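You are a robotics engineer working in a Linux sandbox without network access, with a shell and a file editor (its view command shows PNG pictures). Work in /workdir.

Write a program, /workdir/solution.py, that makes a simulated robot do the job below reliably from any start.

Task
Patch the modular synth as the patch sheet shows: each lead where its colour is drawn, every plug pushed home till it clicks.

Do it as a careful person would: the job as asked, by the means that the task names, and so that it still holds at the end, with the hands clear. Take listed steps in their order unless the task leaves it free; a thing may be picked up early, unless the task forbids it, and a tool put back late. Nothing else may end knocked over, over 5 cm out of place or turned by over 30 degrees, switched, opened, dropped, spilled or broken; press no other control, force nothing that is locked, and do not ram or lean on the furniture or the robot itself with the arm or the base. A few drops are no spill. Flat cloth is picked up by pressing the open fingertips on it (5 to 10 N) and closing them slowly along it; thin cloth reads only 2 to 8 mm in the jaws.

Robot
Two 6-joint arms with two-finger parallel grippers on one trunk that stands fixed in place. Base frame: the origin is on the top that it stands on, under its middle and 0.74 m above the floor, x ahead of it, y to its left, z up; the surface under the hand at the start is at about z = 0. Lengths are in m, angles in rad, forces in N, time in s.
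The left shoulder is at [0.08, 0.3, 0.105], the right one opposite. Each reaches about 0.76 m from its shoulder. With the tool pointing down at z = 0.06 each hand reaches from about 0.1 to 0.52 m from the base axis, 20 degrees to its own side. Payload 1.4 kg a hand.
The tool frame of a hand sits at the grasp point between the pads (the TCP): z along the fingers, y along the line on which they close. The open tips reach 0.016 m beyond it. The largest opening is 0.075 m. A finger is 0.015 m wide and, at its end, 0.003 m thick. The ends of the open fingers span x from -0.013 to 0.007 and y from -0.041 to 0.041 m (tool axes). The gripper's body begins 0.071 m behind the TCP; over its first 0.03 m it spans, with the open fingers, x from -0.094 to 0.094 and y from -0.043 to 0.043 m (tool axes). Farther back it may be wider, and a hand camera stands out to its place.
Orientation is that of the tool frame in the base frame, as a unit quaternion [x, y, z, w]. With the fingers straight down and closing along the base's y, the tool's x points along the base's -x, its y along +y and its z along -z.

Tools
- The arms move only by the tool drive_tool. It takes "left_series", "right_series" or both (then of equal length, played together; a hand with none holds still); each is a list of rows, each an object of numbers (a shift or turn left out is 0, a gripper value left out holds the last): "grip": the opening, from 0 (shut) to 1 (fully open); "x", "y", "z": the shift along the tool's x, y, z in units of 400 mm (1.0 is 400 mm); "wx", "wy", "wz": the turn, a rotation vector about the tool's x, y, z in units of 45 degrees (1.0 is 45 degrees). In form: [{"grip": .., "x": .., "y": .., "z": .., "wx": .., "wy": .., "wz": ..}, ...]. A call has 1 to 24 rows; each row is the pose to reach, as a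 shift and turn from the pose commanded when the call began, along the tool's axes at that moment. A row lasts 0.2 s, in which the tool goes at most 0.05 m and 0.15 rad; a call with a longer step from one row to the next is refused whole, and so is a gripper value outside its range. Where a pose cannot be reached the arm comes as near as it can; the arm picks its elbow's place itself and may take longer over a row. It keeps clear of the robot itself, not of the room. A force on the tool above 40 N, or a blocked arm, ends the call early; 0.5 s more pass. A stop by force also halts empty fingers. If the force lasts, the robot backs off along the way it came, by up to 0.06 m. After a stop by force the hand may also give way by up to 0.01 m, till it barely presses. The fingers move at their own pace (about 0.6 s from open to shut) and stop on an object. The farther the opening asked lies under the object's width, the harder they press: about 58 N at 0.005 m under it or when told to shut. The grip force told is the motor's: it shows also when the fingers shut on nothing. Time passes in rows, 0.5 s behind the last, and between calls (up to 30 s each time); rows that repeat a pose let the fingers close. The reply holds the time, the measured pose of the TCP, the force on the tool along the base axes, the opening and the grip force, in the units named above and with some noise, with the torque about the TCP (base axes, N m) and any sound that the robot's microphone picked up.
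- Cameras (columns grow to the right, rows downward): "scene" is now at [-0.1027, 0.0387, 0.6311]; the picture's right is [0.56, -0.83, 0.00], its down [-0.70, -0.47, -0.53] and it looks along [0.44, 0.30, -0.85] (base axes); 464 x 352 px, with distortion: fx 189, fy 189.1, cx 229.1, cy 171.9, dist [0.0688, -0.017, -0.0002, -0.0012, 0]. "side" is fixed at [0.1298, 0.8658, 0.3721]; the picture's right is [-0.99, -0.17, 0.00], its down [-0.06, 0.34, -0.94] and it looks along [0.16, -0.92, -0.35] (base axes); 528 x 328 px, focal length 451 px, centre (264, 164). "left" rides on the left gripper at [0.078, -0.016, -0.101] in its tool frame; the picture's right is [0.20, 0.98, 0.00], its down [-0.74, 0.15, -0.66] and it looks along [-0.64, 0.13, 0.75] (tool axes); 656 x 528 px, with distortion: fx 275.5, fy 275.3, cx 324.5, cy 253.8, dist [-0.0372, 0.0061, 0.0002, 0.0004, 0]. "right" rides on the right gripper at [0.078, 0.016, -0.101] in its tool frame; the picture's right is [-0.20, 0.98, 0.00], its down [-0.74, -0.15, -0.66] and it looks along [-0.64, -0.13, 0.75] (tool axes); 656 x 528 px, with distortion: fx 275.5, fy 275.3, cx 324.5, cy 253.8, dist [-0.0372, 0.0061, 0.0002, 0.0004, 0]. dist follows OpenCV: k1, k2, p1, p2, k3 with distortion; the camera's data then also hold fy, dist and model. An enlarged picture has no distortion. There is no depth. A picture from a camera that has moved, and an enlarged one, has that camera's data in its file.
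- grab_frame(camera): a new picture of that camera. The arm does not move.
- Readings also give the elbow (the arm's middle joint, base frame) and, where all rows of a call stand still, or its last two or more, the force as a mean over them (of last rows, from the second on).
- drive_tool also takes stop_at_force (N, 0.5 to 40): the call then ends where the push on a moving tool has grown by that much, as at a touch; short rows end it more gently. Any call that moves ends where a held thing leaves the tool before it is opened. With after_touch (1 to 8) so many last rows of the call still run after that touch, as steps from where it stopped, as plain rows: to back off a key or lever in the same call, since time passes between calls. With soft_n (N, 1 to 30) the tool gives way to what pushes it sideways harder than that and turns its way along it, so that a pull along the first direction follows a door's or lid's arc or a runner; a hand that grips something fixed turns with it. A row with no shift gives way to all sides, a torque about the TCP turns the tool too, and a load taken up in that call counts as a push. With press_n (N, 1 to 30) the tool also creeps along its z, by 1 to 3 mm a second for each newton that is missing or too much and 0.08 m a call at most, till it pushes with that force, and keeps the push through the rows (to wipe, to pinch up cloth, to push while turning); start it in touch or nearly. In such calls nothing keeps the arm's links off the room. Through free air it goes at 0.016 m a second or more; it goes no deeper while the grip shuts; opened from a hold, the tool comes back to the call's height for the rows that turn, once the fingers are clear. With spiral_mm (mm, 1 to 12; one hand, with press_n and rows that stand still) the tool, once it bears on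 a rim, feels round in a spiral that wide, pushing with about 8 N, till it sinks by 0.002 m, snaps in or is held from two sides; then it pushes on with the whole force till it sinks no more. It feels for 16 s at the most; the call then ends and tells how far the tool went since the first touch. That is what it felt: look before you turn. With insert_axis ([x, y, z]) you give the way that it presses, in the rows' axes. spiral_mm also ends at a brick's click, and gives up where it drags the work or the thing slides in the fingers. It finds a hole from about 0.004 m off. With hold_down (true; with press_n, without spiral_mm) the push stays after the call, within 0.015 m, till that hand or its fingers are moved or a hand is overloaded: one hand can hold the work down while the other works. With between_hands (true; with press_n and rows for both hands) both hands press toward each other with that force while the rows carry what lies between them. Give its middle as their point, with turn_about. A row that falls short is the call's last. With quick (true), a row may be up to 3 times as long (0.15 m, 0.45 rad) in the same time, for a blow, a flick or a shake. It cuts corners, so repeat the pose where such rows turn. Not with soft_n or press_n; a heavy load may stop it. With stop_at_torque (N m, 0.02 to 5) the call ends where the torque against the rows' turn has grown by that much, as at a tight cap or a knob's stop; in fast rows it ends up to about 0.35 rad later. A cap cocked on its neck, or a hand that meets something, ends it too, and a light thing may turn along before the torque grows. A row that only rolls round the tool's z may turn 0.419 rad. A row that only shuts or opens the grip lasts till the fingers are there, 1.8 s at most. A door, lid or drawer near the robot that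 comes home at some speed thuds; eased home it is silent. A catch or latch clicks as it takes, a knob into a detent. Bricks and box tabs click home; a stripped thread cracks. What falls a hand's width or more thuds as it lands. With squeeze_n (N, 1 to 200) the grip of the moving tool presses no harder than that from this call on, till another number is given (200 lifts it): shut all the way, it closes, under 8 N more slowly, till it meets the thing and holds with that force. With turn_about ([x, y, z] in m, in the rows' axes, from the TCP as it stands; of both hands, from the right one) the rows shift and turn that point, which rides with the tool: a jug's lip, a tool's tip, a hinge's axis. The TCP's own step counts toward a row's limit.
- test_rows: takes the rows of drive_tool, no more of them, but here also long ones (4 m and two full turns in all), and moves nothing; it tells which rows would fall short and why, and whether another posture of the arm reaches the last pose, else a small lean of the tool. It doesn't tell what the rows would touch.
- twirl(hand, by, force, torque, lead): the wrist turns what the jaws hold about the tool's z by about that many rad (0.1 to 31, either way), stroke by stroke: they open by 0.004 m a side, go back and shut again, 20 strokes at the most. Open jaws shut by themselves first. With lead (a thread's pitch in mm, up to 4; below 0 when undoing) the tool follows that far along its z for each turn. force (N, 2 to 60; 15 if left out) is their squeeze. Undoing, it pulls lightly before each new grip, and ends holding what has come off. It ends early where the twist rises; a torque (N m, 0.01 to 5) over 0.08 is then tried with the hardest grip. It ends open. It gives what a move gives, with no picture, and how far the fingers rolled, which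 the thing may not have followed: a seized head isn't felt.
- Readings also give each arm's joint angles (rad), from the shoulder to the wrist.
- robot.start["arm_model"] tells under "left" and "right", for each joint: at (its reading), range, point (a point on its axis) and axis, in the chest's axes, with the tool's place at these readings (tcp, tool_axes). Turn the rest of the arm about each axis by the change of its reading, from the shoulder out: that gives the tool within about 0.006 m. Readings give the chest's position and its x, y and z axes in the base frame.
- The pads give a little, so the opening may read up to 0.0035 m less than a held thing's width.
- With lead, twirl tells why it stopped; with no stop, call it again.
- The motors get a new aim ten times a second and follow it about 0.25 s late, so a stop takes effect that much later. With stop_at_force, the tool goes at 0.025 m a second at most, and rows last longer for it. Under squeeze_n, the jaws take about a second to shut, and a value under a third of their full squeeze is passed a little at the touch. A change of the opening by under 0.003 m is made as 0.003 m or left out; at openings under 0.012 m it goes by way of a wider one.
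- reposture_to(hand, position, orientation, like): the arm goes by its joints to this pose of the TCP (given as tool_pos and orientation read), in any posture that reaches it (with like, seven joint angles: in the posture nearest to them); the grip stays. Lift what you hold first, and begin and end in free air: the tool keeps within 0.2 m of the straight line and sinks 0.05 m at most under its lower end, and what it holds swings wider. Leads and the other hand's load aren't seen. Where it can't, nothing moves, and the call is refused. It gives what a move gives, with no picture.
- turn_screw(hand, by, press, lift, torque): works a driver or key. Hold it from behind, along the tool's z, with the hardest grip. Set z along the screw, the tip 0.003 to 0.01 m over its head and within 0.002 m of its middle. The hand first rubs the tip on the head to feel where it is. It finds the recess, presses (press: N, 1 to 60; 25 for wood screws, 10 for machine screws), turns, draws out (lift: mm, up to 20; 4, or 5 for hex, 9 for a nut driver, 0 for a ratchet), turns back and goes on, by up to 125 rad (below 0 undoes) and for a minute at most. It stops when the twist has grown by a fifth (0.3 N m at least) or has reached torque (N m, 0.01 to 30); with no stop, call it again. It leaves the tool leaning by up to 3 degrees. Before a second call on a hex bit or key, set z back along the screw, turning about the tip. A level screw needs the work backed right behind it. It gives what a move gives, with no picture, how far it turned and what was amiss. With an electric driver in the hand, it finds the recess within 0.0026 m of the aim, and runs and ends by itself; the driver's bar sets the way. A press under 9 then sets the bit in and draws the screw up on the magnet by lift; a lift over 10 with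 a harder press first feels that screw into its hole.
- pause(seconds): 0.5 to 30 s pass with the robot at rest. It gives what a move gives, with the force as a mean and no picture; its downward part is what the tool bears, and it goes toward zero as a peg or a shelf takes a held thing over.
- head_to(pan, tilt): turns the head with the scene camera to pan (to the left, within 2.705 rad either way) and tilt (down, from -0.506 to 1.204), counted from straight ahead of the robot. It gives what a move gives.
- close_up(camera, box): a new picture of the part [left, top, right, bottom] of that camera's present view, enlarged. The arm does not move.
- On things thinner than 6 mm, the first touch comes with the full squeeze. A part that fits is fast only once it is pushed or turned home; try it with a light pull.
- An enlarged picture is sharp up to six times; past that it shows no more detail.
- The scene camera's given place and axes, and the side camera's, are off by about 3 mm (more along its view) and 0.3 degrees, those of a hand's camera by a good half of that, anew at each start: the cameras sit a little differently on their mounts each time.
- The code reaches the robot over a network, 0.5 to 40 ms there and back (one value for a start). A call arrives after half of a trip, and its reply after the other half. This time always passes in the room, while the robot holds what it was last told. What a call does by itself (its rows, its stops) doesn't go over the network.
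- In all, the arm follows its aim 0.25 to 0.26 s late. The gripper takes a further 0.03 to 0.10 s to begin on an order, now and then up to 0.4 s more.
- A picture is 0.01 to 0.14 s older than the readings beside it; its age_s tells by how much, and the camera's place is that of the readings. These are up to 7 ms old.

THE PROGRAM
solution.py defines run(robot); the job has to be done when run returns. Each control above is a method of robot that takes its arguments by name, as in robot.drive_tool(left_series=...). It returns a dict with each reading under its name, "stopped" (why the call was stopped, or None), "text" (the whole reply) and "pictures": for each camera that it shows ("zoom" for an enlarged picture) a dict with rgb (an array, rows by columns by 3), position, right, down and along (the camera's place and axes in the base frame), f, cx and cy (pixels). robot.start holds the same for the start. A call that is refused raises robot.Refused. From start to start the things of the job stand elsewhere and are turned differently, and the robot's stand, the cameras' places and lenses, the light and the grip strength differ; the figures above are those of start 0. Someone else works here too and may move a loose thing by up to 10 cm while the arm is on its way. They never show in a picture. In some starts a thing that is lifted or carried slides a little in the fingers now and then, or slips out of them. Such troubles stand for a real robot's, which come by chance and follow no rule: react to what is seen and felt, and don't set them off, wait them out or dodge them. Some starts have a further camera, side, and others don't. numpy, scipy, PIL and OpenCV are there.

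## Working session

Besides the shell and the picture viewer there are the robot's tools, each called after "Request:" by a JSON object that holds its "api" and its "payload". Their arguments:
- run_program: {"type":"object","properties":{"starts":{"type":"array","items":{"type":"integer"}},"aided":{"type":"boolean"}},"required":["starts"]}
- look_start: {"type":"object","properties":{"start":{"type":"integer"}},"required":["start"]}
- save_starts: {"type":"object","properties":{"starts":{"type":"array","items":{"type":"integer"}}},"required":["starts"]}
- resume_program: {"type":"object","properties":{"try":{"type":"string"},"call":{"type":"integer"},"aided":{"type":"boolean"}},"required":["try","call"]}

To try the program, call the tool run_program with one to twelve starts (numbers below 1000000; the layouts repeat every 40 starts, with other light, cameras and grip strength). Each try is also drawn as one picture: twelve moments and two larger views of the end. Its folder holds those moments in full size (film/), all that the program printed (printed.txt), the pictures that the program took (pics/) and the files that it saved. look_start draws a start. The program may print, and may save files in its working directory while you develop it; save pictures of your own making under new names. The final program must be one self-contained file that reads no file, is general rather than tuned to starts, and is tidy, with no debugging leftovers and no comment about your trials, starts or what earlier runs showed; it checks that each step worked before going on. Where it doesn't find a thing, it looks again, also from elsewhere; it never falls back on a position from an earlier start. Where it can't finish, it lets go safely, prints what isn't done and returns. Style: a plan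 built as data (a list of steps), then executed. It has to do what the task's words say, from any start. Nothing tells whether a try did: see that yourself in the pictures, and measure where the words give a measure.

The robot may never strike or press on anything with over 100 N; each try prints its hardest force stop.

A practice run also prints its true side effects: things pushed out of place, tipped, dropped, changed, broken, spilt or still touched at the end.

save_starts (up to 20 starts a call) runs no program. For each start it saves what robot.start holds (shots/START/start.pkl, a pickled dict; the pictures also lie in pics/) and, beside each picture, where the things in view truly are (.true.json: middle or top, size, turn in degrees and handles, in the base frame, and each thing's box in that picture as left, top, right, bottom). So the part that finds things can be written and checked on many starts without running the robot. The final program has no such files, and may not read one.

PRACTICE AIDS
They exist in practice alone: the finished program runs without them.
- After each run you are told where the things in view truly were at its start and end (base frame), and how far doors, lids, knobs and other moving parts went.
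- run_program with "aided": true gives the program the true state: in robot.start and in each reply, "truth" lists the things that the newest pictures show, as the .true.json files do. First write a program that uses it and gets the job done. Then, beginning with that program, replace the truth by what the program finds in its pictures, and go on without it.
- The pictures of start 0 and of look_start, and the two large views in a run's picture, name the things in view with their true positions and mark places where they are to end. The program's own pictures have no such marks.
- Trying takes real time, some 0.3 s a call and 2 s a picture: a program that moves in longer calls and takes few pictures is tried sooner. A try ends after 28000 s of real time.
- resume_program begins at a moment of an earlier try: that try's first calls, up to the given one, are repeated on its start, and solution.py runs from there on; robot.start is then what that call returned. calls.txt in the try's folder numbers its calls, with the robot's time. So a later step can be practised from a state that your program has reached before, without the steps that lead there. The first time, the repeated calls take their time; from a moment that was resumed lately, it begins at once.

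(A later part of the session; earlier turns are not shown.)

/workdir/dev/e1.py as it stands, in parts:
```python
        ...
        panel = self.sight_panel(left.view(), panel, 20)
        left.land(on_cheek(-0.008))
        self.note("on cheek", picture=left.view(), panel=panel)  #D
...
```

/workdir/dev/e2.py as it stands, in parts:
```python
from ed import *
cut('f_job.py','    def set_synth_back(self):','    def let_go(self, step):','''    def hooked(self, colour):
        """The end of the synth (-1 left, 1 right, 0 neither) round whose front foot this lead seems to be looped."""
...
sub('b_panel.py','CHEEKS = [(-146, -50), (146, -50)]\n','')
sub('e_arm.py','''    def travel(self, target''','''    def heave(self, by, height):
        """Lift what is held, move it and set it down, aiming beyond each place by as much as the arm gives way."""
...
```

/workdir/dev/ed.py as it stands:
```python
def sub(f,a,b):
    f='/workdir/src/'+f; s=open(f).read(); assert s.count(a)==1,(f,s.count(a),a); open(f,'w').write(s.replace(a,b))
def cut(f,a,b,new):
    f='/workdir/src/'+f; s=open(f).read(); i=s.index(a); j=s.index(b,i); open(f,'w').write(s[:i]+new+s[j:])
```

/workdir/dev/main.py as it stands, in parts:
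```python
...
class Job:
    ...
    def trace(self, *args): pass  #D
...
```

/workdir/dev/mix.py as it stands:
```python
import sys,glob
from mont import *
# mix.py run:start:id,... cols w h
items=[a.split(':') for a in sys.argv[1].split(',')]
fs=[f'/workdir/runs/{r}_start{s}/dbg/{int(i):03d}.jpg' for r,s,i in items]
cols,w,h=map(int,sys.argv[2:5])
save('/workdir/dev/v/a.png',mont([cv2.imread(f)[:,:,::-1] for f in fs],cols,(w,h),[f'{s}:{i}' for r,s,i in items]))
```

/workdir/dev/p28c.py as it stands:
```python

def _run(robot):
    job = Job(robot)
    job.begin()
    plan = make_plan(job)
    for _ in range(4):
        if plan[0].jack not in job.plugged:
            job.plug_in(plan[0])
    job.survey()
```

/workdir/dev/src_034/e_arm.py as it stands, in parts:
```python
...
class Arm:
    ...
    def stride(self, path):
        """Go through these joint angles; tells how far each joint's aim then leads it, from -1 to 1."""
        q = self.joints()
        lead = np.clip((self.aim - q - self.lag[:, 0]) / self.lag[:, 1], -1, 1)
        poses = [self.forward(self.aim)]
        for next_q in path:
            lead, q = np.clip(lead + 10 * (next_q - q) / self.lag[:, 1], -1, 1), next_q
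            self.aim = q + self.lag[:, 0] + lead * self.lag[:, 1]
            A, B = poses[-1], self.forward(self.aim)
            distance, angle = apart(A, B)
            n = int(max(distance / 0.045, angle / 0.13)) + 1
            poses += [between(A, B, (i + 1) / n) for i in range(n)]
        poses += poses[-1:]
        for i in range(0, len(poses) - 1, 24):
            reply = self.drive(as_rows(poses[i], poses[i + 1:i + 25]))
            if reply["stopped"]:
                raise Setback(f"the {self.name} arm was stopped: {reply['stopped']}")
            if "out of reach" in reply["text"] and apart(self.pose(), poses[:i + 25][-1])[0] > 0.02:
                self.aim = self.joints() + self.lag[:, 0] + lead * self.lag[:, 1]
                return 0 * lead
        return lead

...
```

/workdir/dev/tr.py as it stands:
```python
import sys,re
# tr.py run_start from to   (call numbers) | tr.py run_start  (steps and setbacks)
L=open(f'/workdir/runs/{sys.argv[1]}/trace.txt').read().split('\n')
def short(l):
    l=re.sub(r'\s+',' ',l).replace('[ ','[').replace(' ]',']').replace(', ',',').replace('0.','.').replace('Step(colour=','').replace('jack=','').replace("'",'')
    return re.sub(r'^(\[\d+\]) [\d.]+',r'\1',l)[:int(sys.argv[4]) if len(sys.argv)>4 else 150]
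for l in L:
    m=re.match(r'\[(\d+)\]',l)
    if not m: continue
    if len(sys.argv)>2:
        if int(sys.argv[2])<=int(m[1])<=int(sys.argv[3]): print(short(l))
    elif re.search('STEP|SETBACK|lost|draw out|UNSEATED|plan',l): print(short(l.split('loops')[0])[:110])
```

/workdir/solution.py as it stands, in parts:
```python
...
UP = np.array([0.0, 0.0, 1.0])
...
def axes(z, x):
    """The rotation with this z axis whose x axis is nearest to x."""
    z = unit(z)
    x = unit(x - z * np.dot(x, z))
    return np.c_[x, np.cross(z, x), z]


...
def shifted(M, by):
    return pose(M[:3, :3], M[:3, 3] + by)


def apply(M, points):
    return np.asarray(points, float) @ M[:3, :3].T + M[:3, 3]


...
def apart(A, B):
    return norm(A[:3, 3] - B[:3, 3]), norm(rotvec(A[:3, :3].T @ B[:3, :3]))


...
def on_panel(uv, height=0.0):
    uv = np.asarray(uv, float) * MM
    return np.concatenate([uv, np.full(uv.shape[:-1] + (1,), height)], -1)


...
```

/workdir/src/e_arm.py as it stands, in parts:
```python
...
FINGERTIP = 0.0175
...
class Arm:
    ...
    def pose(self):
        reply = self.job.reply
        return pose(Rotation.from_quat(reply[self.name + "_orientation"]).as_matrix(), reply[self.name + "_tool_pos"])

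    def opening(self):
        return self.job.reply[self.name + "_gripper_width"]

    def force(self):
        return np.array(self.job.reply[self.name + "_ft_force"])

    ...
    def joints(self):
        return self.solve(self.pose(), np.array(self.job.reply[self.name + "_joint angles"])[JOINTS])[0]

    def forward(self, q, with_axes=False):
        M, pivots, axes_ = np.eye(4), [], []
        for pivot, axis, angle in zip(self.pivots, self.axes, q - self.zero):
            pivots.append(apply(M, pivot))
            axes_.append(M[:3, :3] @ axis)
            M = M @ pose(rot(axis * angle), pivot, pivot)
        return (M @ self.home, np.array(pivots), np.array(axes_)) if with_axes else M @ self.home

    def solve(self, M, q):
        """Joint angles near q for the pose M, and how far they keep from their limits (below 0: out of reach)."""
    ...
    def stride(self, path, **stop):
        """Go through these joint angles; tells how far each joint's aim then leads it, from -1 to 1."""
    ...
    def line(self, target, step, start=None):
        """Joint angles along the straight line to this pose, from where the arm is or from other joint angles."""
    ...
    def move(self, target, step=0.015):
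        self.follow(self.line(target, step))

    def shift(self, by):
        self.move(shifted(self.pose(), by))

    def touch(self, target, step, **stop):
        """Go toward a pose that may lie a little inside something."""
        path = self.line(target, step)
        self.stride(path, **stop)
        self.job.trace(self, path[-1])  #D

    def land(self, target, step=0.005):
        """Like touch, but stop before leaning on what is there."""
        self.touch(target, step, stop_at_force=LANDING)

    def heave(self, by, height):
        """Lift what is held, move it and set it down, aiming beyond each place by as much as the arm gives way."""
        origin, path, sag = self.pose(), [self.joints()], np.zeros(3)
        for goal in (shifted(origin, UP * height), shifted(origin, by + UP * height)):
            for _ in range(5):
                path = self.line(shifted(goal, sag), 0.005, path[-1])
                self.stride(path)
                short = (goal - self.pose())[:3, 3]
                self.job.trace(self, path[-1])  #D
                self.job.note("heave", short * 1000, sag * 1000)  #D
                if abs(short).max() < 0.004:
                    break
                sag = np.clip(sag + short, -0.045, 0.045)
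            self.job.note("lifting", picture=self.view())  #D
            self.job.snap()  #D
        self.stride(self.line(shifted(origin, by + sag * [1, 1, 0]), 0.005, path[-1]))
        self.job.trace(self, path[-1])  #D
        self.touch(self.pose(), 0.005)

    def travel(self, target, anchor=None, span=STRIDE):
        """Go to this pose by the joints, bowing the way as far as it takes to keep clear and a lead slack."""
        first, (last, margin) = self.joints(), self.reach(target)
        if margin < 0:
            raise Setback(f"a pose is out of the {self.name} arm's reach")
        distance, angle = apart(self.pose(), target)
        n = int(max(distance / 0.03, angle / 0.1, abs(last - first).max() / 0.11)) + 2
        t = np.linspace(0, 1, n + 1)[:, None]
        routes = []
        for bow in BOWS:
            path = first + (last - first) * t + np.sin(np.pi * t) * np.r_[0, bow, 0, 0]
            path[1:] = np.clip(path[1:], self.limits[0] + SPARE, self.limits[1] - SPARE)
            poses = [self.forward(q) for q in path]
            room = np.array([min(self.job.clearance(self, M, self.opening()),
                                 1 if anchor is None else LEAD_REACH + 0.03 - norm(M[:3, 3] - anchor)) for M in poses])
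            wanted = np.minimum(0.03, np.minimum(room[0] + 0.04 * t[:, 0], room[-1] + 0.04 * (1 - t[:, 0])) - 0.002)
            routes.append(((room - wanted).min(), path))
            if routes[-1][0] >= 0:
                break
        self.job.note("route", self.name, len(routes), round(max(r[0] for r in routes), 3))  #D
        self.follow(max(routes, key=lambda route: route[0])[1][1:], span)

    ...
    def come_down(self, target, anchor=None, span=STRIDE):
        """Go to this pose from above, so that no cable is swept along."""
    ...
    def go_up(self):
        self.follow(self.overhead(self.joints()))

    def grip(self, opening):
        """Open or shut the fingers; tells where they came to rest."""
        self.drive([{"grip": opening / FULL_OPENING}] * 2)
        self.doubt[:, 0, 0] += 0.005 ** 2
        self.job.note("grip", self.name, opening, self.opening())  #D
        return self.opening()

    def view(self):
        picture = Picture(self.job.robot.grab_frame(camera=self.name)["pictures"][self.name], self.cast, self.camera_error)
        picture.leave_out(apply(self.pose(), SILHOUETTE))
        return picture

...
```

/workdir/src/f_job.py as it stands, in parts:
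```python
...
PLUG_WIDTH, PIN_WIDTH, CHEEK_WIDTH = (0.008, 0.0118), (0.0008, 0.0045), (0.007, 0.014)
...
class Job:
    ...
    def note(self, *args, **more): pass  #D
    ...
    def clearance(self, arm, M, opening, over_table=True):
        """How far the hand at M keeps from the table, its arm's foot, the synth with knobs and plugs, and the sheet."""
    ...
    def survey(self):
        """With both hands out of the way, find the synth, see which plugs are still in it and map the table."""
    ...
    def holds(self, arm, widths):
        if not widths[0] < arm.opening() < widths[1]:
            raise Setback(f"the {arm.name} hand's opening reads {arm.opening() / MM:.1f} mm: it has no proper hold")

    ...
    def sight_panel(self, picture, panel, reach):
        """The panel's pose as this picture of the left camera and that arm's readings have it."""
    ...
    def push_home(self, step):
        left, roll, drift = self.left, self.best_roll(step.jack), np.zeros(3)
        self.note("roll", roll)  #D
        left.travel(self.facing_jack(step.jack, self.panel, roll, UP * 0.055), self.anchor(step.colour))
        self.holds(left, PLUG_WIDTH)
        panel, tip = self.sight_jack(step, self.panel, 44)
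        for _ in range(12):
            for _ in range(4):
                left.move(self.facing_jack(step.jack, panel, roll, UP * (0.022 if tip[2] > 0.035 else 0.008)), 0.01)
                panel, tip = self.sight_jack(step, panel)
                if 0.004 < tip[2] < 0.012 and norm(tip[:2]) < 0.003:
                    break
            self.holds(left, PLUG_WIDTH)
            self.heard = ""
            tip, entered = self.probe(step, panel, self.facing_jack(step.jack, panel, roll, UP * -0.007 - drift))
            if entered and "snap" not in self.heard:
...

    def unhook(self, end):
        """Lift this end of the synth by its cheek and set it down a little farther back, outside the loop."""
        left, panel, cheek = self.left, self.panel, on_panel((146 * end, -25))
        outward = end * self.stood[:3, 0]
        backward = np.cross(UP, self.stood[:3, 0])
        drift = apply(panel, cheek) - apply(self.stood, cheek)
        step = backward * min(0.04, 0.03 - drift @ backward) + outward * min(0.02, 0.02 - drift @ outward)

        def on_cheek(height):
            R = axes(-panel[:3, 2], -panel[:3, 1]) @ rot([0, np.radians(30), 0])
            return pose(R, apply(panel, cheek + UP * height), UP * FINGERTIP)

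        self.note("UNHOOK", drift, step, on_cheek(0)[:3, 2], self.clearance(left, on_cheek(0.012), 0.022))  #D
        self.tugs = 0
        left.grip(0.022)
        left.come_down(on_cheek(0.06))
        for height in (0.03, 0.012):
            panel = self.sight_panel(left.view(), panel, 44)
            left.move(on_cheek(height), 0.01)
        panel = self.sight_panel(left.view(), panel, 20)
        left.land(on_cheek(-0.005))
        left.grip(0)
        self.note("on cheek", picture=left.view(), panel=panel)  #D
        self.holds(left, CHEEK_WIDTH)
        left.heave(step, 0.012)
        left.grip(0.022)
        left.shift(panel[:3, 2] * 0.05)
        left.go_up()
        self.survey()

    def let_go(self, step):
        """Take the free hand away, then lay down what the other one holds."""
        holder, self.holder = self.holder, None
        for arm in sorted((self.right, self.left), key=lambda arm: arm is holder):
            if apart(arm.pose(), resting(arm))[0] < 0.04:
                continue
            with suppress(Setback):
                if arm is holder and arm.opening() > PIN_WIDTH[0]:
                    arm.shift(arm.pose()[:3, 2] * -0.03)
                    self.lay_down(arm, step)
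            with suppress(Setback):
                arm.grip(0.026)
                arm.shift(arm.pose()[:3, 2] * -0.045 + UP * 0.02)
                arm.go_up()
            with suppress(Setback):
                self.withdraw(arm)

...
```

```bash
cd /workdir/dev; python3 - <<'EOF'
import re
for s in (28,68,108):
    L=open(f'/workdir/runs/044_start{s}/trace.txt').read().split('\n')
    for i,l in enumerate(L):
        if 'UNHOOK' in l and (s!=108):
            j=next(k for k in range(i,len(L)) if 'on cheek' in L[k]); e=next(k for k in range(i,len(L)) if 'SETBACK' in L[k])
            print('--',s)
            for x in [l]+L[j-2:e+1]:
                if 'snap' not in x: print(re.sub(r'\s+',' ',x).replace('0.','.').replace(', ',',')[:100])
EOF
```

```text
-- 28
[54] 5.5 UNHOOK [-.012 -.004 . ] [.04 .02 . ] [ .259 .008 -.966] .0050350387367513755
[66] 63.0 left [.403 .346 .074] err [-5.2,2.7,3.8] F [-5.7,.9,1.8] w .0223
[67] 64.1 grip left 0 .0118
[68] 64.1 <010> on cheek
[69] 65.4 left [.402 .345 .076] err [-1.6,.0,-1.5] F [-1.0,.6,-11.8] w .0118
[69] 65.4 heave [ 1.6 . 1.5] [. . .]
[70] 66.7 left [.398 .344 .077] err [-6.5,-1.3,-2.1] F [-2.4,-1.3,-14.0] w .0118
[70] 66.7 heave [4.9 1.3 9.6] [ 1.6 . 1.5]
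[71] 68.0 left [.397 .346 .078] err [-12.9,-.9,-28.6] F [-3.0,-1.4,-15.4] w .0118
[71] 68.0 heave [ 6.4 -.4 8.5] [ 6.5 1.3 2.1]
[72] 69.4 left [.399 .342 .086] err [-17.1,-4.0,-29.1] F [-4.5,-.8,-16.1] w .0118
[72] 69.4 heave [4.2 3.1 .5] [12.9 .9 28.6]
[73] 7.5 left [.404 .346 .087] err [-16.8,-3.7,-29.0] F [-4.4,-2.5,-16.1] w .0118
[73] 7.5 heave [-.3 -.3 -.1] [17.1 4. 29.1]
[74] 7.5 <011> lifting
[76] 72.2 SETBACK green filter out the left arm was stopped: stopped in row 6 (left hand): the held 
-- 28
[127] 116.8 UNHOOK [.001 .001 . ] [.03 .019 . ] [ .259 -.003 -.966] .005035038736751414
[140] 129.9 left [.416 .347 .075] err [-4.7,.5,4.2] F [-6.1,-.7,1.8] w .0223
[141] 131.0 grip left 0 .0118
[142] 131.0 <022> on cheek
[143] 132.4 left [.414 .348 .077] err [-1.8,-.7,-1.2] F [-1.3,.6,-13.7] w .0118
[143] 132.4 heave [ 1.8 .7 1.2] [. . .]
[144] 133.7 left [.414 .35 .077] err [-3.7,.7,-19.8] F [-1.6,-.8,-13.7] w .0118
[144] 133.7 heave [ 1.9 -1.4 9.6] [ 1.8 .7 1.2]
[145] 134.8 left [.409 .346 .083] err [-1.6,-2.2,-23.7] F [-3.3,.9,-15.4] w .0118
[145] 134.8 heave [6.9 2.9 3.9] [ 3.7 -.7 19.8]
[146] 135.9 left [.411 .348 .08 ] err [-16.0,-2.8,-3.3] F [-4.5,-1.9,-15.0] w .0118
[146] 135.9 heave [5.4 .6 6.6] [1.6 2.2 23.7]
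[147] 137.0 left [.418 .349 .087] err [-14.5,-2.8,-3.2] F [-4.9,-1.3,-15.5] w .0118
[147] 137.0 heave [-1.5 . -.1] [16. 2.8 3.3]
[148] 137.0 <023> lifting
[150] 138.5 SETBACK green filter out the left arm was stopped: stopped in row 3 (left hand): the hel
-- 68
[53] 49.5 UNHOOK [-.036 -.013 . ] [.04 .019 . ] [ .257 .03 -.966] .005035038736751369
[65] 62.0 left [.378 .334 .074] err [-3.9,-.5,3.4] F [-5.0,.3,2.4] w .022
[66] 63.1 grip left 0 .0117
[67] 63.1 <010> on cheek
[68] 64.5 left [.374 .334 .076] err [-4.5,-1.6,-1.2] F [-1.5,.0,-13.1] w .0117
[68] 64.5 heave [ 4.5 1.6 1.2] [. . .]
[69] 65.8 left [.374 .335 .077] err [-9.0,-2.1,-19.2] F [-2.8,-1.6,-12.9] w .0117
[69] 65.8 heave [4.5 .5 9. ] [ 4.5 1.6 1.2]
[70] 67.1 left [.374 .335 .078] err [-13.1,-2.0,-27.1] F [-3.7,-1.9,-15.5] w .0117
[70] 67.1 heave [ 4.1 -.1 7.9] [ 9. 2.1 19.2]
[71] 68.2 left [.376 .332 .087] err [-15.4,-4.7,-26.3] F [-4.8,-.9,-16.0] w .0117
[71] 68.2 heave [ 2.3 2.7 -.8] [13.1 2. 27.1]
[72] 68.2 <011> lifting
[74] 7.8 left [.413 .349 .082] err [-18.4,-7.4,-3.7] F [-4.4,-2.9,-15.3] w .0119
[74] 7.8 heave [5.3 5.4 3.6] [13.1 2. 27.1]
[75] 71.7 SETBACK green filter out the left arm was stopped: stopped in row 1 (left hand): the held 
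-- 68
[128] 116.7 UNHOOK [-.012 -.003 . ] [.04 .019 . ] [ .259 .007 -.966] .005035038736751365
[140] 129.2 left [.403 .344 .074] err [-3.5,-.1,4.0] F [-5.4,.1,1.4] w .0222
[141] 13.3 grip left 0 .0117
[142] 13.3 <022> on cheek
[143] 131.7 left [.398 .344 .076] err [-5.0,-1.4,-1.2] F [-1.6,.1,-13.7] w .0117
[143] 131.7 heave [ 5. 1.4 1.2] [. . .]
[144] 133.0 left [.398 .346 .077] err [-9.4,-.6,-19.8] F [-3.7,-2.3,-13.4] w .0117
[144] 133.0 heave [ 4.4 -.8 9.6] [ 5. 1.4 1.2]
[145] 134.3 left [.399 .343 .079] err [-13.5,-2.2,-27.6] F [-3.6,.1,-15.7] w .0117
[145] 134.3 heave [4.1 1.6 7.8] [ 9.4 .6 19.8]
[146] 135.4 left [.4 .344 .088] err [-15.9,-3.6,-26.2] F [-5.0,.0,-15.8] w .0117
[146] 135.4 heave [ 2.4 1.4 -1.4] [13.5 2.2 27.6]
[147] 135.4 <023> lifting
[149] 137.8 SETBACK green filter out the left arm was stopped: stopped in row 10 (left hand): the he
```

```bash
cd /workdir/dev; python3 tr.py 044_start68 48 128 100 | grep "<\|SETB" | head -24; python3 mix.py 044:68:10,044:68:11,044:68:13,044:68:9,044:68:14,044:68:21 3 500 400
```

```text
[50] <009> panel at [.417 .194 .075] 6.7
[67] <010> on cheek
[72] <011> lifting
[73] <012> snap
[75] SETBACK green filter out the left arm was stopped: stopped in row 1 (left hand): the held thing
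[76] <013> snap
[86] <014> panel at [.434 .204 .075] -.7
[91] <015> plugs green [.87,.84] [(([.285,.189]),(-138.0),([.1,9. ,. ,.])),(([.326,.19]),(-12.0),([.
[97] <016> watch left .81 .92 [-3.5 -3.3 3.] [4. -5. 3.] in tool [7.1 -13.8 68.5]
[100] <017> watch left .81 .95 [2.1 1. -2.6] [4. -4. 1.] in tool [16.1 -. 32.9]
[106] <018> snap
[107] SETBACK green filter out something holds the left hand back
[108] <019> snap
[110] <020> snap
[125] <021> panel at [.428 .201 .075] 1.5
```

View /workdir/dev/v/a.png

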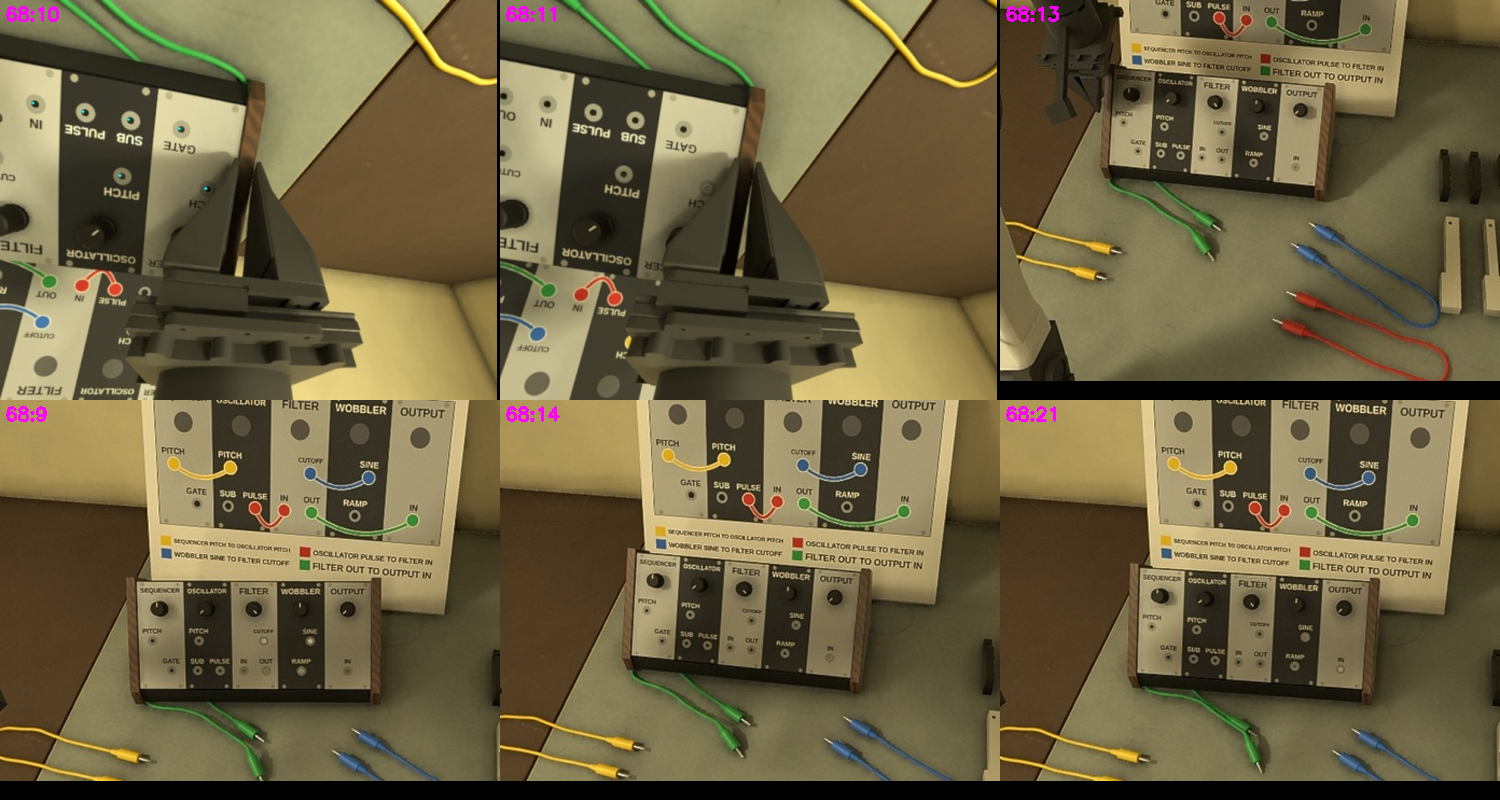

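```bash
cd /workdir/dev; cat > e3.py <<'EOF'
from ed import *
cut('e_arm.py','    def heave(self, by, height):','    def travel(self, target','''    def heave(self, by, height):
        """Lift a heavy thing, move it and set it down in one go, aiming beyond by as much as the arm gives way."""
        origin, path = self.pose(), [self.joints()]
        for offset in (SAG + UP * height, by + SAG + UP * height, by + SAG * 0.2):
            path += self.line(shifted(origin, offset), 0.015, path[-1])
        self.stride(path[1:])
        self.job.trace(self, path[-1])  #D
        self.job.note("heaved", picture=self.view())  #D

''')
sub('e_arm.py','BOWS = ','SAG = np.array([0.016, 0.003, 0.028])\nBOWS = ')
sub('f_job.py','left.heave(step, 0.012)','left.heave(step, 0.025)')
sub('f_job.py','on_panel((146 * end, -25))','on_panel((146 * end, -52))')
EOF
python3 e3.py; python3 build.py dev; cat p28c.py >> ../solution.py
cat > uh.py <<'EOF'
import re,sys,glob
for d in sorted(glob.glob(f'/workdir/runs/{sys.argv[1]}_start*')):
    print('--',d[-8:]); L=open(d+'/trace.txt').read().split('\n')
    for i,l in enumerate(L):
        if re.search('UNHOOK|SETBACK|panel at|heaved|push 22',l) or (i+1<len(L) and re.search('heaved|on cheek',L[i+1])):
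            print(re.sub(r'^(\[\d+\]) \S+',r'\1',re.sub(r'\s+',' ',l)).replace(' 0.',' .').replace('[0.','[.').replace(', ',',').replace('green filter out','').replace('the left arm was stopped: stopped','')[:72])
EOF
```

```text
(no output)
```

Request:
{"api": "run_program", "payload": {"starts": [28,68]}}

```text
start 28: the program ran to its end; ended at 138 s after 149 calls; force stops 0; side effects: none; picture: runs/045_start28/film.png
truly, at the start (base frame, m): yellow synth lead middle [0.273, 0.423, 0.003]; yellow patch plug middle [0.238, 0.324, 0.006], turned 152.0 degrees; yellow patch plug middle [0.276, 0.318, 0.006], turned 32.0 degrees; red synth lead middle [0.19, -0.037, 0.003]; red patch plug middle [0.2, 0.068, 0.006], turned 153.0 degrees; red patch plug middle [0.237, 0.058, 0.006], turned 7.0 degrees; blue synth lead middle [0.266, -0.034, 0.003]; blue patch plug middle [0.301, 0.065, 0.006], turned -15.0 degrees; blue patch plug middle [0.334, 0.047, 0.006], turned 35.0 degrees; green synth lead middle [0.365, 0.288, 0.002]; green patch plug middle [0.295, 0.209, 0.006], turned -23.0 degrees; green patch plug middle [0.327, 0.189, 0.006], turned 105.0 degrees; sequencer knob middle [0.454, 0.316, 0.103], turned to 135.0 degrees (shut 0.0, open 270.0); oscillator knob middle [0.453, 0.26, 0.103], turned to 0.0 degrees (shut 0.0, open 270.0); filter knob middle [0.452, 0.204, 0.103], turned to 270.0 degrees (shut 0.0, open 270.0); modular synth middle [0.449, 0.204, 0.063], turned -91.0 degrees
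truly, at the end (base frame, m): yellow synth lead middle [0.273, 0.423, 0.003]; yellow patch plug middle [0.238, 0.324, 0.006], turned 152.0 degrees; yellow patch plug middle [0.276, 0.318, 0.006], turned 32.0 degrees; red synth lead middle [0.19, -0.037, 0.003]; red patch plug middle [0.2, 0.068, 0.006], turned 153.0 degrees; red patch plug middle [0.237, 0.058, 0.006], turned 7.0 degrees; blue synth lead middle [0.266, -0.034, 0.003]; blue patch plug middle [0.301, 0.065, 0.006], turned -15.0 degrees; blue patch plug middle [0.334, 0.047, 0.006], turned 35.0 degrees; green synth lead middle [0.357, 0.29, 0.005]; green patch plug middle [0.292, 0.207, 0.006], turned -27.0 degrees; green patch plug middle [0.313, 0.199, 0.009], turned -152.0 degrees; white piano key middle [0.309, -0.264, 0.008], turned -91.0 degrees; white piano key middle [0.309, -0.213, 0.008], turned -90.0 degrees; white piano key middle [0.308, -0.162, 0.008], turned -90.0 degrees; white piano key middle [0.306, -0.111, 0.008], turned -90.0 degrees
truly, parts that move: sequencer knob turns from 0 (shut) to 270 (open) degrees: 135 at the start, 135 to 135 on the way, 135 at the end; oscillator knob turns from 0 (shut) to 270 (open) degrees: 0 at the start, 0 to 0 on the way, 0 at the end; filter knob turns from 0 (shut) to 270 (open) degrees: 270 at the start, 270 to 270 on the way, 270 at the end; wobbler knob turns from 0 (shut) to 270 (open) degrees: 135 at the start, 135 to 135 on the way, 135 at the end
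green into filter out: something holds the left hand back
green into filter out: the left arm was stopped: stopped in row 7 (left hand): the held thing left the tool; the commanded pose is now the measured one
green into filter out: something holds the left hand back
green into filter out: the left arm was stopped: stopped in row 7 (left hand): the held thing left the tool; the commanded pose is now the measured one

start 68: the program ran to its end; ended at 135 s after 149 calls; force stops 0; side effects: none; picture: runs/045_start68/film.png
truly, at the start (base frame, m): yellow synth lead middle [0.273, 0.423, 0.003]; yellow patch plug middle [0.238, 0.324, 0.006], turned 152.0 degrees; yellow patch plug middle [0.276, 0.318, 0.006], turned 32.0 degrees; red synth lead middle [0.19, -0.037, 0.003]; red patch plug middle [0.2, 0.068, 0.006], turned 153.0 degrees; red patch plug middle [0.237, 0.058, 0.006], turned 7.0 degrees; blue synth lead middle [0.266, -0.034, 0.003]; blue patch plug middle [0.301, 0.065, 0.006], turned -15.0 degrees; blue patch plug middle [0.334, 0.047, 0.006], turned 35.0 degrees; green synth lead middle [0.365, 0.288, 0.002]; green patch plug middle [0.295, 0.209, 0.006], turned -23.0 degrees; green patch plug middle [0.327, 0.189, 0.006], turned 105.0 degrees; sequencer knob middle [0.454, 0.316, 0.103], turned to 135.0 degrees (shut 0.0, open 270.0); oscillator knob middle [0.453, 0.26, 0.103], turned to 0.0 degrees (shut 0.0, open 270.0); filter knob middle [0.452, 0.204, 0.103], turned to 270.0 degrees (shut 0.0, open 270.0); modular synth middle [0.449, 0.204, 0.063], turned -91.0 degrees
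truly, at the end (base frame, m): yellow synth lead middle [0.273, 0.423, 0.003]; yellow patch plug middle [0.238, 0.324, 0.006], turned 152.0 degrees; yellow patch plug middle [0.276, 0.318, 0.006], turned 32.0 degrees; red synth lead middle [0.19, -0.037, 0.003]; red patch plug middle [0.2, 0.068, 0.006], turned 153.0 degrees; red patch plug middle [0.237, 0.058, 0.006], turned 7.0 degrees; blue synth lead middle [0.266, -0.034, 0.003]; blue patch plug middle [0.301, 0.065, 0.006], turned -15.0 degrees; blue patch plug middle [0.334, 0.047, 0.006], turned 35.0 degrees; green synth lead middle [0.351, 0.266, 0.004]; green patch plug middle [0.282, 0.173, 0.008], turned -79.0 degrees; green patch plug middle [0.323, 0.181, 0.006], turned 149.0 degrees; white piano key middle [0.309, -0.264, 0.008], turned -91.0 degrees; white piano key middle [0.309, -0.213, 0.008], turned -90.0 degrees; white piano key middle [0.308, -0.162, 0.008], turned -90.0 degrees; sequencer knob middle [0.449, 0.316, 0.104], turned to 135.0 degrees (shut 0.0, open 270.0)
truly, parts that move: sequencer knob turns from 0 (shut) to 270 (open) degrees: 135 at the start, 135 to 135 on the way, 135 at the end; oscillator knob turns from 0 (shut) to 270 (open) degrees: 0 at the start, 0 to 0 on the way, 0 at the end; filter knob turns from 0 (shut) to 270 (open) degrees: 270 at the start, 270 to 270 on the way, 270 at the end; wobbler knob turns from 0 (shut) to 270 (open) degrees: 135 at the start, 135 to 135 on the way, 135 at the end
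green into filter out: something holds the left hand back
green into filter out: the left arm was stopped: stopped in row 8 (left hand): the held thing left the tool; the commanded pose is now the measured one
green into filter out: something holds the left hand back
green into filter out: the left arm was stopped: stopped in row 8 (left hand): the held thing left the tool; the commanded pose is now the measured one
```

```bash
cd /workdir/dev; python3 uh.py 045
```

```text
-- _start28
[7] <001> panel at [.43 .207 .075] -0.6
[12] <002> panel at [.43 .207 .075] -0.5
[32] SETBACK  something holds the left hand back
[51] <009> panel at [.425 .204 .075] 1.8
[54] UNHOOK [-0.012 -0.004 . ] [.04 .02 . ] [ .259 .008 -0.966] .0064807
[67] grip left 0 .0118
[69] SETBACK   in row 7 (left hand): the held thing left the tool; the c
[80] <012> panel at [.429 .207 .075] .4
[99] SETBACK  something holds the left hand back
[117] <019> panel at [.429 .207 .075] .3
[120] UNHOOK [-0.004 -0. . ] [.034 .02 . ] [ .259 .001 -0.966] .00648073
[133] grip left 0 .0118
[135] SETBACK   in row 7 (left hand): the held thing left the tool; the 
[146] <022> panel at [.436 .209 .075] -1.7
-- _start68
[7] <001> panel at [.434 .204 .075] -0.9
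[12] <002> panel at [.434 .204 .075] -1.0
[32] SETBACK  something holds the left hand back
[48] <009> panel at [.423 .198 .075] 3.7
[51] UNHOOK [-0.022 -0.009 . ] [.04 .019 . ] [ .258 .017 -0.966] .006480
[64] grip left 0 .0117
[66] SETBACK   in row 8 (left hand): the held thing left the tool; the c
[77] <012> panel at [.428 .203 .075] 1.5
[98] SETBACK  something holds the left hand back
[117] <019> panel at [.426 .202 .075] 2.8
[120] UNHOOK [-0.017 -0.004 . ] [.04 .019 . ] [ .259 .013 -0.966] .00648
[133] grip left 0 .0117
[135] SETBACK   in row 8 (left hand): the held thing left the tool; the 
[146] <022> panel at [.434 .204 .075] 1.4
```

```bash
cd /workdir/dev; cat > e4.py <<'EOF'
from ed import *
cut('e_arm.py','    def heave(self, by, height):','    def travel(self, target','''    def heave(self, goals):
        """Bring a heavy thing to these poses in turn, aiming each joint beyond its place by as much as it gives way."""
        q, sag = self.joints(), np.zeros(6)
        aim = q
        for goal in goals:
            q = self.solve(goal, q)[0]
            for _ in range(5):
                path = np.linspace(aim, q + sag, int(abs(q + sag - aim).max() / 0.03) + 2)
                self.stride(path[1:])
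                aim, short = path[-1], q - self.joints()
                self.job.note("heave", ((goal - self.pose())[:3, 3] * 1000).round(), (sag * 100).round(), self.force(), self.opening())  #D
                if apart(goal, self.pose())[0] < 0.006:
                    break
                sag += short
            self.job.note("heaved", picture=self.view())  #D

''')
sub('e_arm.py','SAG = np.array([0.016, 0.003, 0.028])\n','')
sub('f_job.py','''        left.heave(step, 0.025)
''','''        far_foot, gripped = apply(self.panel, on_panel((-128 * end, 0))) * [1, 1, 0], left.pose()
        lift, swing = [pose(rot(axis * end), far_foot, far_foot) for axis in (backward * -0.075, UP * step @ backward / 0.274 * UP * 0 + UP * (step @ backward) / 0.274)]
        left.heave([lift @ gripped, swing @ lift @ gripped, swing @ gripped])
        left.touch(left.pose(), 0.01)
''')
sub('f_job.py','on_panel((146 * end, -52))','on_panel((146 * end, -25))')
sub('f_job.py','rot([0, np.radians(30), 0])','rot([0, np.radians(5), 0])')
EOF
python3 e4.py; python3 - <<'EOF'
import sys; sys.path.insert(0,'/workdir/dev')
from ed import *
sub('f_job.py','UP * step @ backward / 0.274 * UP * 0 + ','')
import numpy as np,cv2
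rot=lambda v: cv2.Rodrigues(np.asarray(v,float))[0]
end=-1; p=np.array([0,0.274,0.06]); print(rot(np.array([1,0,0])*-0.075*end)@p, rot(np.array([0,0,1])*0.04/0.274*end)@p)
EOF
python3 build.py dev; cat p28c.py >> ../solution.py; sed -i "s/heaved|push 22/heave |push 22/; s/'heaved|on cheek'/'on cheek'/; s/:72\]/:95]/" uh.py
```

```text
[0.         0.26873395 0.08036207] [0.03985807 0.27108547 0.06      ]
```

Request:
{"api": "run_program", "payload": {"starts": [68]}}

```text
start 68: the program ran to its end; ended at 135 s after 152 calls; force stops 0; side effects: none; picture: runs/046_start68/film.png
truly, at the start (base frame, m): yellow synth lead middle [0.273, 0.423, 0.003]; yellow patch plug middle [0.238, 0.324, 0.006], turned 152.0 degrees; yellow patch plug middle [0.276, 0.318, 0.006], turned 32.0 degrees; red synth lead middle [0.19, -0.037, 0.003]; red patch plug middle [0.2, 0.068, 0.006], turned 153.0 degrees; red patch plug middle [0.237, 0.058, 0.006], turned 7.0 degrees; blue synth lead middle [0.266, -0.034, 0.003]; blue patch plug middle [0.301, 0.065, 0.006], turned -15.0 degrees; blue patch plug middle [0.334, 0.047, 0.006], turned 35.0 degrees; green synth lead middle [0.365, 0.288, 0.002]; green patch plug middle [0.295, 0.209, 0.006], turned -23.0 degrees; green patch plug middle [0.327, 0.189, 0.006], turned 105.0 degrees; sequencer knob middle [0.454, 0.316, 0.103], turned to 135.0 degrees (shut 0.0, open 270.0); oscillator knob middle [0.453, 0.26, 0.103], turned to 0.0 degrees (shut 0.0, open 270.0); filter knob middle [0.452, 0.204, 0.103], turned to 270.0 degrees (shut 0.0, open 270.0); modular synth middle [0.449, 0.204, 0.063], turned -91.0 degrees
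truly, at the end (base frame, m): yellow synth lead middle [0.273, 0.423, 0.003]; yellow patch plug middle [0.238, 0.324, 0.006], turned 152.0 degrees; yellow patch plug middle [0.276, 0.318, 0.006], turned 32.0 degrees; red synth lead middle [0.19, -0.037, 0.003]; red patch plug middle [0.2, 0.068, 0.006], turned 153.0 degrees; red patch plug middle [0.237, 0.058, 0.006], turned 7.0 degrees; blue synth lead middle [0.266, -0.034, 0.003]; blue patch plug middle [0.301, 0.065, 0.006], turned -15.0 degrees; blue patch plug middle [0.334, 0.047, 0.006], turned 35.0 degrees; green synth lead middle [0.352, 0.265, 0.004]; green patch plug middle [0.273, 0.171, 0.008], turned -82.0 degrees; green patch plug middle [0.327, 0.189, 0.006], turned 143.0 degrees; white piano key middle [0.309, -0.264, 0.008], turned -91.0 degrees; white piano key middle [0.309, -0.213, 0.008], turned -90.0 degrees; white piano key middle [0.308, -0.162, 0.008], turned -90.0 degrees; sequencer knob middle [0.418, 0.307, 0.103], turned to 135.0 degrees (shut 0.0, open 270.0)
truly, parts that move: sequencer knob turns from 0 (shut) to 270 (open) degrees: 135 at the start, 135 to 135 on the way, 135 at the end; oscillator knob turns from 0 (shut) to 270 (open) degrees: 0 at the start, 0 to 0 on the way, 0 at the end; filter knob turns from 0 (shut) to 270 (open) degrees: 270 at the start, 270 to 270 on the way, 270 at the end; wobbler knob turns from 0 (shut) to 270 (open) degrees: 135 at the start, 135 to 135 on the way, 135 at the end
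green into filter out: something holds the left hand back
green into filter out: the left arm was stopped: stopped in row 5 (left hand): the held thing left the tool; the commanded pose is now the measured one
green into filter out: something holds the left hand back
green into filter out: the left arm was stopped: stopped in row 3 (left hand): the held thing left the tool; the commanded pose is now the measured one
```

```bash
cd /workdir/dev; python3 uh.py 046
```

```text
-- _start68
[7] <001> panel at [.434 .204 .075] -1.0
[12] <002> panel at [.434 .204 .075] -0.9
[32] SETBACK  something holds the left hand back
[49] <009> panel at [.423 .198 .075] 3.5
[52] UNHOOK [-0.022 -0.007 . ] [.04 .019 . ] [ .642 .039 -0.766] .008479070839504672
[66] grip left 0 .0119
[68] SETBACK   in row 5 (left hand): the held thing left the tool; the commanded pose is now th
[78] <012> panel at [.42 .196 .075] 5.2
[98] SETBACK  something holds the left hand back
[119] <019> panel at [.418 .195 .075] 5.9
[122] UNHOOK [-0.033 -0.011 . ] [.04 .019 . ] [ .639 .066 -0.766] .008479070839504617
[136] grip left 0 .0119
[138] heave [ 9. -2. 17.] [. . . . . .] [ 3.1 2.5 -10.2] .0119
[139] SETBACK   in row 3 (left hand): the held thing left the tool; the commanded pose is now t
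[149] <022> panel at [.414 .193 .075] 7.6
```

```bash
cd /workdir/dev; python3 - <<'EOF'
from ed import *
sub('f_job.py','rot([0, np.radians(5), 0])','rot([0, np.radians(33), 0])')
sub('e_arm.py','q, sag = self.joints(), np.zeros(6)','q = self.joints()\n        sag = self.solve(shifted(self.pose(), np.array([0.008, 0, 0.02])), q)[0] - q')
sub('f_job.py','left.land(on_cheek(-0.005))','left.land(on_cheek(-0.008))')
EOF
python3 build.py dev; cat p28c.py >> ../solution.py
```

```text
(no output)
```

Request:
{"api": "run_program", "payload": {"starts": [68]}}

```text
start 68: the program ran to its end; ended at 177 s after 181 calls; force stops 0; side effects: none; picture: runs/047_start68/film.png
truly, at the start (base frame, m): yellow synth lead middle [0.273, 0.423, 0.003]; yellow patch plug middle [0.238, 0.324, 0.006], turned 152.0 degrees; yellow patch plug middle [0.276, 0.318, 0.006], turned 32.0 degrees; red synth lead middle [0.19, -0.037, 0.003]; red patch plug middle [0.2, 0.068, 0.006], turned 153.0 degrees; red patch plug middle [0.237, 0.058, 0.006], turned 7.0 degrees; blue synth lead middle [0.266, -0.034, 0.003]; blue patch plug middle [0.301, 0.065, 0.006], turned -15.0 degrees; blue patch plug middle [0.334, 0.047, 0.006], turned 35.0 degrees; green synth lead middle [0.365, 0.288, 0.002]; green patch plug middle [0.295, 0.209, 0.006], turned -23.0 degrees; green patch plug middle [0.327, 0.189, 0.006], turned 105.0 degrees; sequencer knob middle [0.454, 0.316, 0.103], turned to 135.0 degrees (shut 0.0, open 270.0); oscillator knob middle [0.453, 0.26, 0.103], turned to 0.0 degrees (shut 0.0, open 270.0); filter knob middle [0.452, 0.204, 0.103], turned to 270.0 degrees (shut 0.0, open 270.0); modular synth middle [0.449, 0.204, 0.063], turned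 -91.0 degrees
truly, at the end (base frame, m): yellow synth lead middle [0.273, 0.423, 0.003]; yellow patch plug middle [0.238, 0.324, 0.006], turned 152.0 degrees; yellow patch plug middle [0.276, 0.318, 0.006], turned 32.0 degrees; red synth lead middle [0.19, -0.037, 0.003]; red patch plug middle [0.2, 0.068, 0.006], turned 153.0 degrees; red patch plug middle [0.237, 0.058, 0.006], turned 7.0 degrees; blue synth lead middle [0.266, -0.034, 0.003]; blue patch plug middle [0.301, 0.065, 0.006], turned -15.0 degrees; blue patch plug middle [0.334, 0.047, 0.006], turned 35.0 degrees; green synth lead middle [0.275, 0.22, 0.033]; green patch plug middle [0.12, 0.204, 0.006], turned 108.0 degrees; green patch plug middle [0.403, 0.194, 0.053], turned -53.0 degrees; white piano key middle [0.309, -0.264, 0.008], turned -91.0 degrees; white piano key middle [0.309, -0.213, 0.008], turned -90.0 degrees; white piano key middle [0.308, -0.162, 0.008], turned -90.0 degrees; sequencer knob middle [0.465, 0.316, 0.103], turned to 135.0 degrees (shut 0.0, open 270.0)
truly, parts that move: sequencer knob turns from 0 (shut) to 270 (open) degrees: 135 at the start, 135 to 135 on the way, 135 at the end; oscillator knob turns from 0 (shut) to 270 (open) degrees: 0 at the start, 0 to 0 on the way, 0 at the end; filter knob turns from 0 (shut) to 270 (open) degrees: 270 at the start, 270 to 270 on the way, 270 at the end; wobbler knob turns from 0 (shut) to 270 (open) degrees: 135 at the start, 135 to 135 on the way, 135 at the end; output knob turns from 0 (shut) to 270 (open) degrees: 0 at the start, 0 to 0 on the way, 0 at the end
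green into filter out: something holds the left hand back
green into filter out: the left arm was stopped: stopped in row 3 (left hand): the held thing left the tool; the commanded pose is now the measured one
```

```bash
cd /workdir/dev; python3 uh.py 047
```

```text
-- _start68
[7] <001> panel at [.434 .204 .075] -0.9
[12] <002> panel at [.434 .204 .075] -1.0
[32] SETBACK  something holds the left hand back
[48] <009> panel at [.423 .198 .075] 3.7
[51] UNHOOK [-0.022 -0.007 . ] [.04 .019 . ] [ .207 .013 -0.978] .0030579231158420223
[64] grip left 0 .0117
[66] heave [ 3. -2. 6.] [ . 2. -11. 9. . .] [ -3. 2.5 -14.6] .0117
[67] heave [ 2. -1. 6.] [ 1. -4. -5. 2. -1. -0.] [ 3.5 1.9 -12.5] .0117
[68] heave [ 2. 1. -2.] [ 1. -8. -3. -1. -1. -0.] [ 3.6 3.9 -11.2] .0117
[70] heave [ 14. -2. -10.] [ 1. -8. -3. -1. -1. -0.] [ -5.1 3.4 -13.2] .0117
[71] SETBACK   in row 3 (left hand): the held thing left the tool; the commanded pose is now th
[82] <013> panel at [.44 .205 .075] -3.5
[162] push 22 stopped in row 6 [1.7,-0.6,-0.8] heard: snap
[178] <034> panel at [.44 .205 .075] -3.5
```

```bash
cd /workdir/dev; cat > e5.py <<'EOF'
from ed import *
cut('e_arm.py','    def heave(self, goals):','    def travel(self, target','''    def heave(self, lifted, moved, lowered):
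        """Bring a heavy thing through these poses, each joint aiming beyond its place by as much as it gives way."""
        def glide(*marks):
            legs = [np.linspace(a, b, int(abs(b - a).max() / 0.04) + 2)[1:] for a, b in zip(marks, marks[1:])]
            self.stride(np.vstack(legs))
            self.job.note("heave", self.pose()[:3, 3], self.force(), self.opening())  #D
            return marks[-1]

        aim = self.joints()
        lifted, moved, lowered, sag = [self.solve(M, aim)[0] for M in (lifted, moved, lowered, shifted(self.pose(), SAG))]
        sag -= aim
        for _ in range(3):
            aim = glide(aim, lifted + sag)
            if self.pose()[2, 3] > self.forward(lifted)[2, 3] - 0.004:
                break
            sag += lifted - self.joints()
        glide(aim, moved + sag, lowered)

''')
sub('e_arm.py','BOWS = ','SAG = np.array([0.008, 0, 0.02])\nBOWS = ')
cut('f_job.py','    def unhook(self, end):','    def let_go(self, step):','''    def unhook(self, end):
        """Lift this end of the synth by its cheek and set it down a little farther back, outside the loop."""
        left, panel, cheek = self.left, self.panel, on_panel((146 * end, -25))
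        backward = np.cross(UP, panel[:3, 0])
        room = 0.035 - (apply(panel, cheek) - apply(self.stood, cheek)) @ backward
        far_foot = apply(panel, on_panel((-128 * end, 0))) * [1, 1, 0]
        lift, swing = [pose(rot(axis * end / 0.274), far_foot, far_foot) for axis in (backward * -0.02, UP * min(room, 0.05))]

        def on_cheek(height):
            R = axes(-panel[:3, 2], -panel[:3, 1]) @ rot([0, np.radians(33), 0])
            return pose(R, apply(panel, cheek + UP * height), UP * FINGERTIP)

        self.note("UNHOOK", room, self.clearance(left, on_cheek(0.012), 0.022))  #D
        self.tugs = 0
        if self.clearance(left, on_cheek(0.012), 0.022) < 0:
            return
        left.grip(0.022)
        left.come_down(on_cheek(0.06))
        for height in (0.03, 0.012):
            panel = self.sight_panel(left.view(), panel, 44)
            left.move(on_cheek(height), 0.01)
        panel = self.sight_panel(left.view(), panel, 20)
        left.land(on_cheek(-0.008))
        left.grip(0)
        self.note("on cheek", picture=left.view(), panel=panel)  #D
        self.holds(left, CHEEK_WIDTH)
        left.heave(*[M @ left.pose() for M in (lift, swing @ lift, swing)])
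        left.grip(0.022)
        left.shift(panel[:3, 2] * 0.05)
        left.go_up()
        self.survey()

''')
EOF
python3 e5.py; python3 build.py dev; sed -i 's/range(4)/range(6)/' p28c.py; cat p28c.py >> ../solution.py
```

```text
(no output)
```

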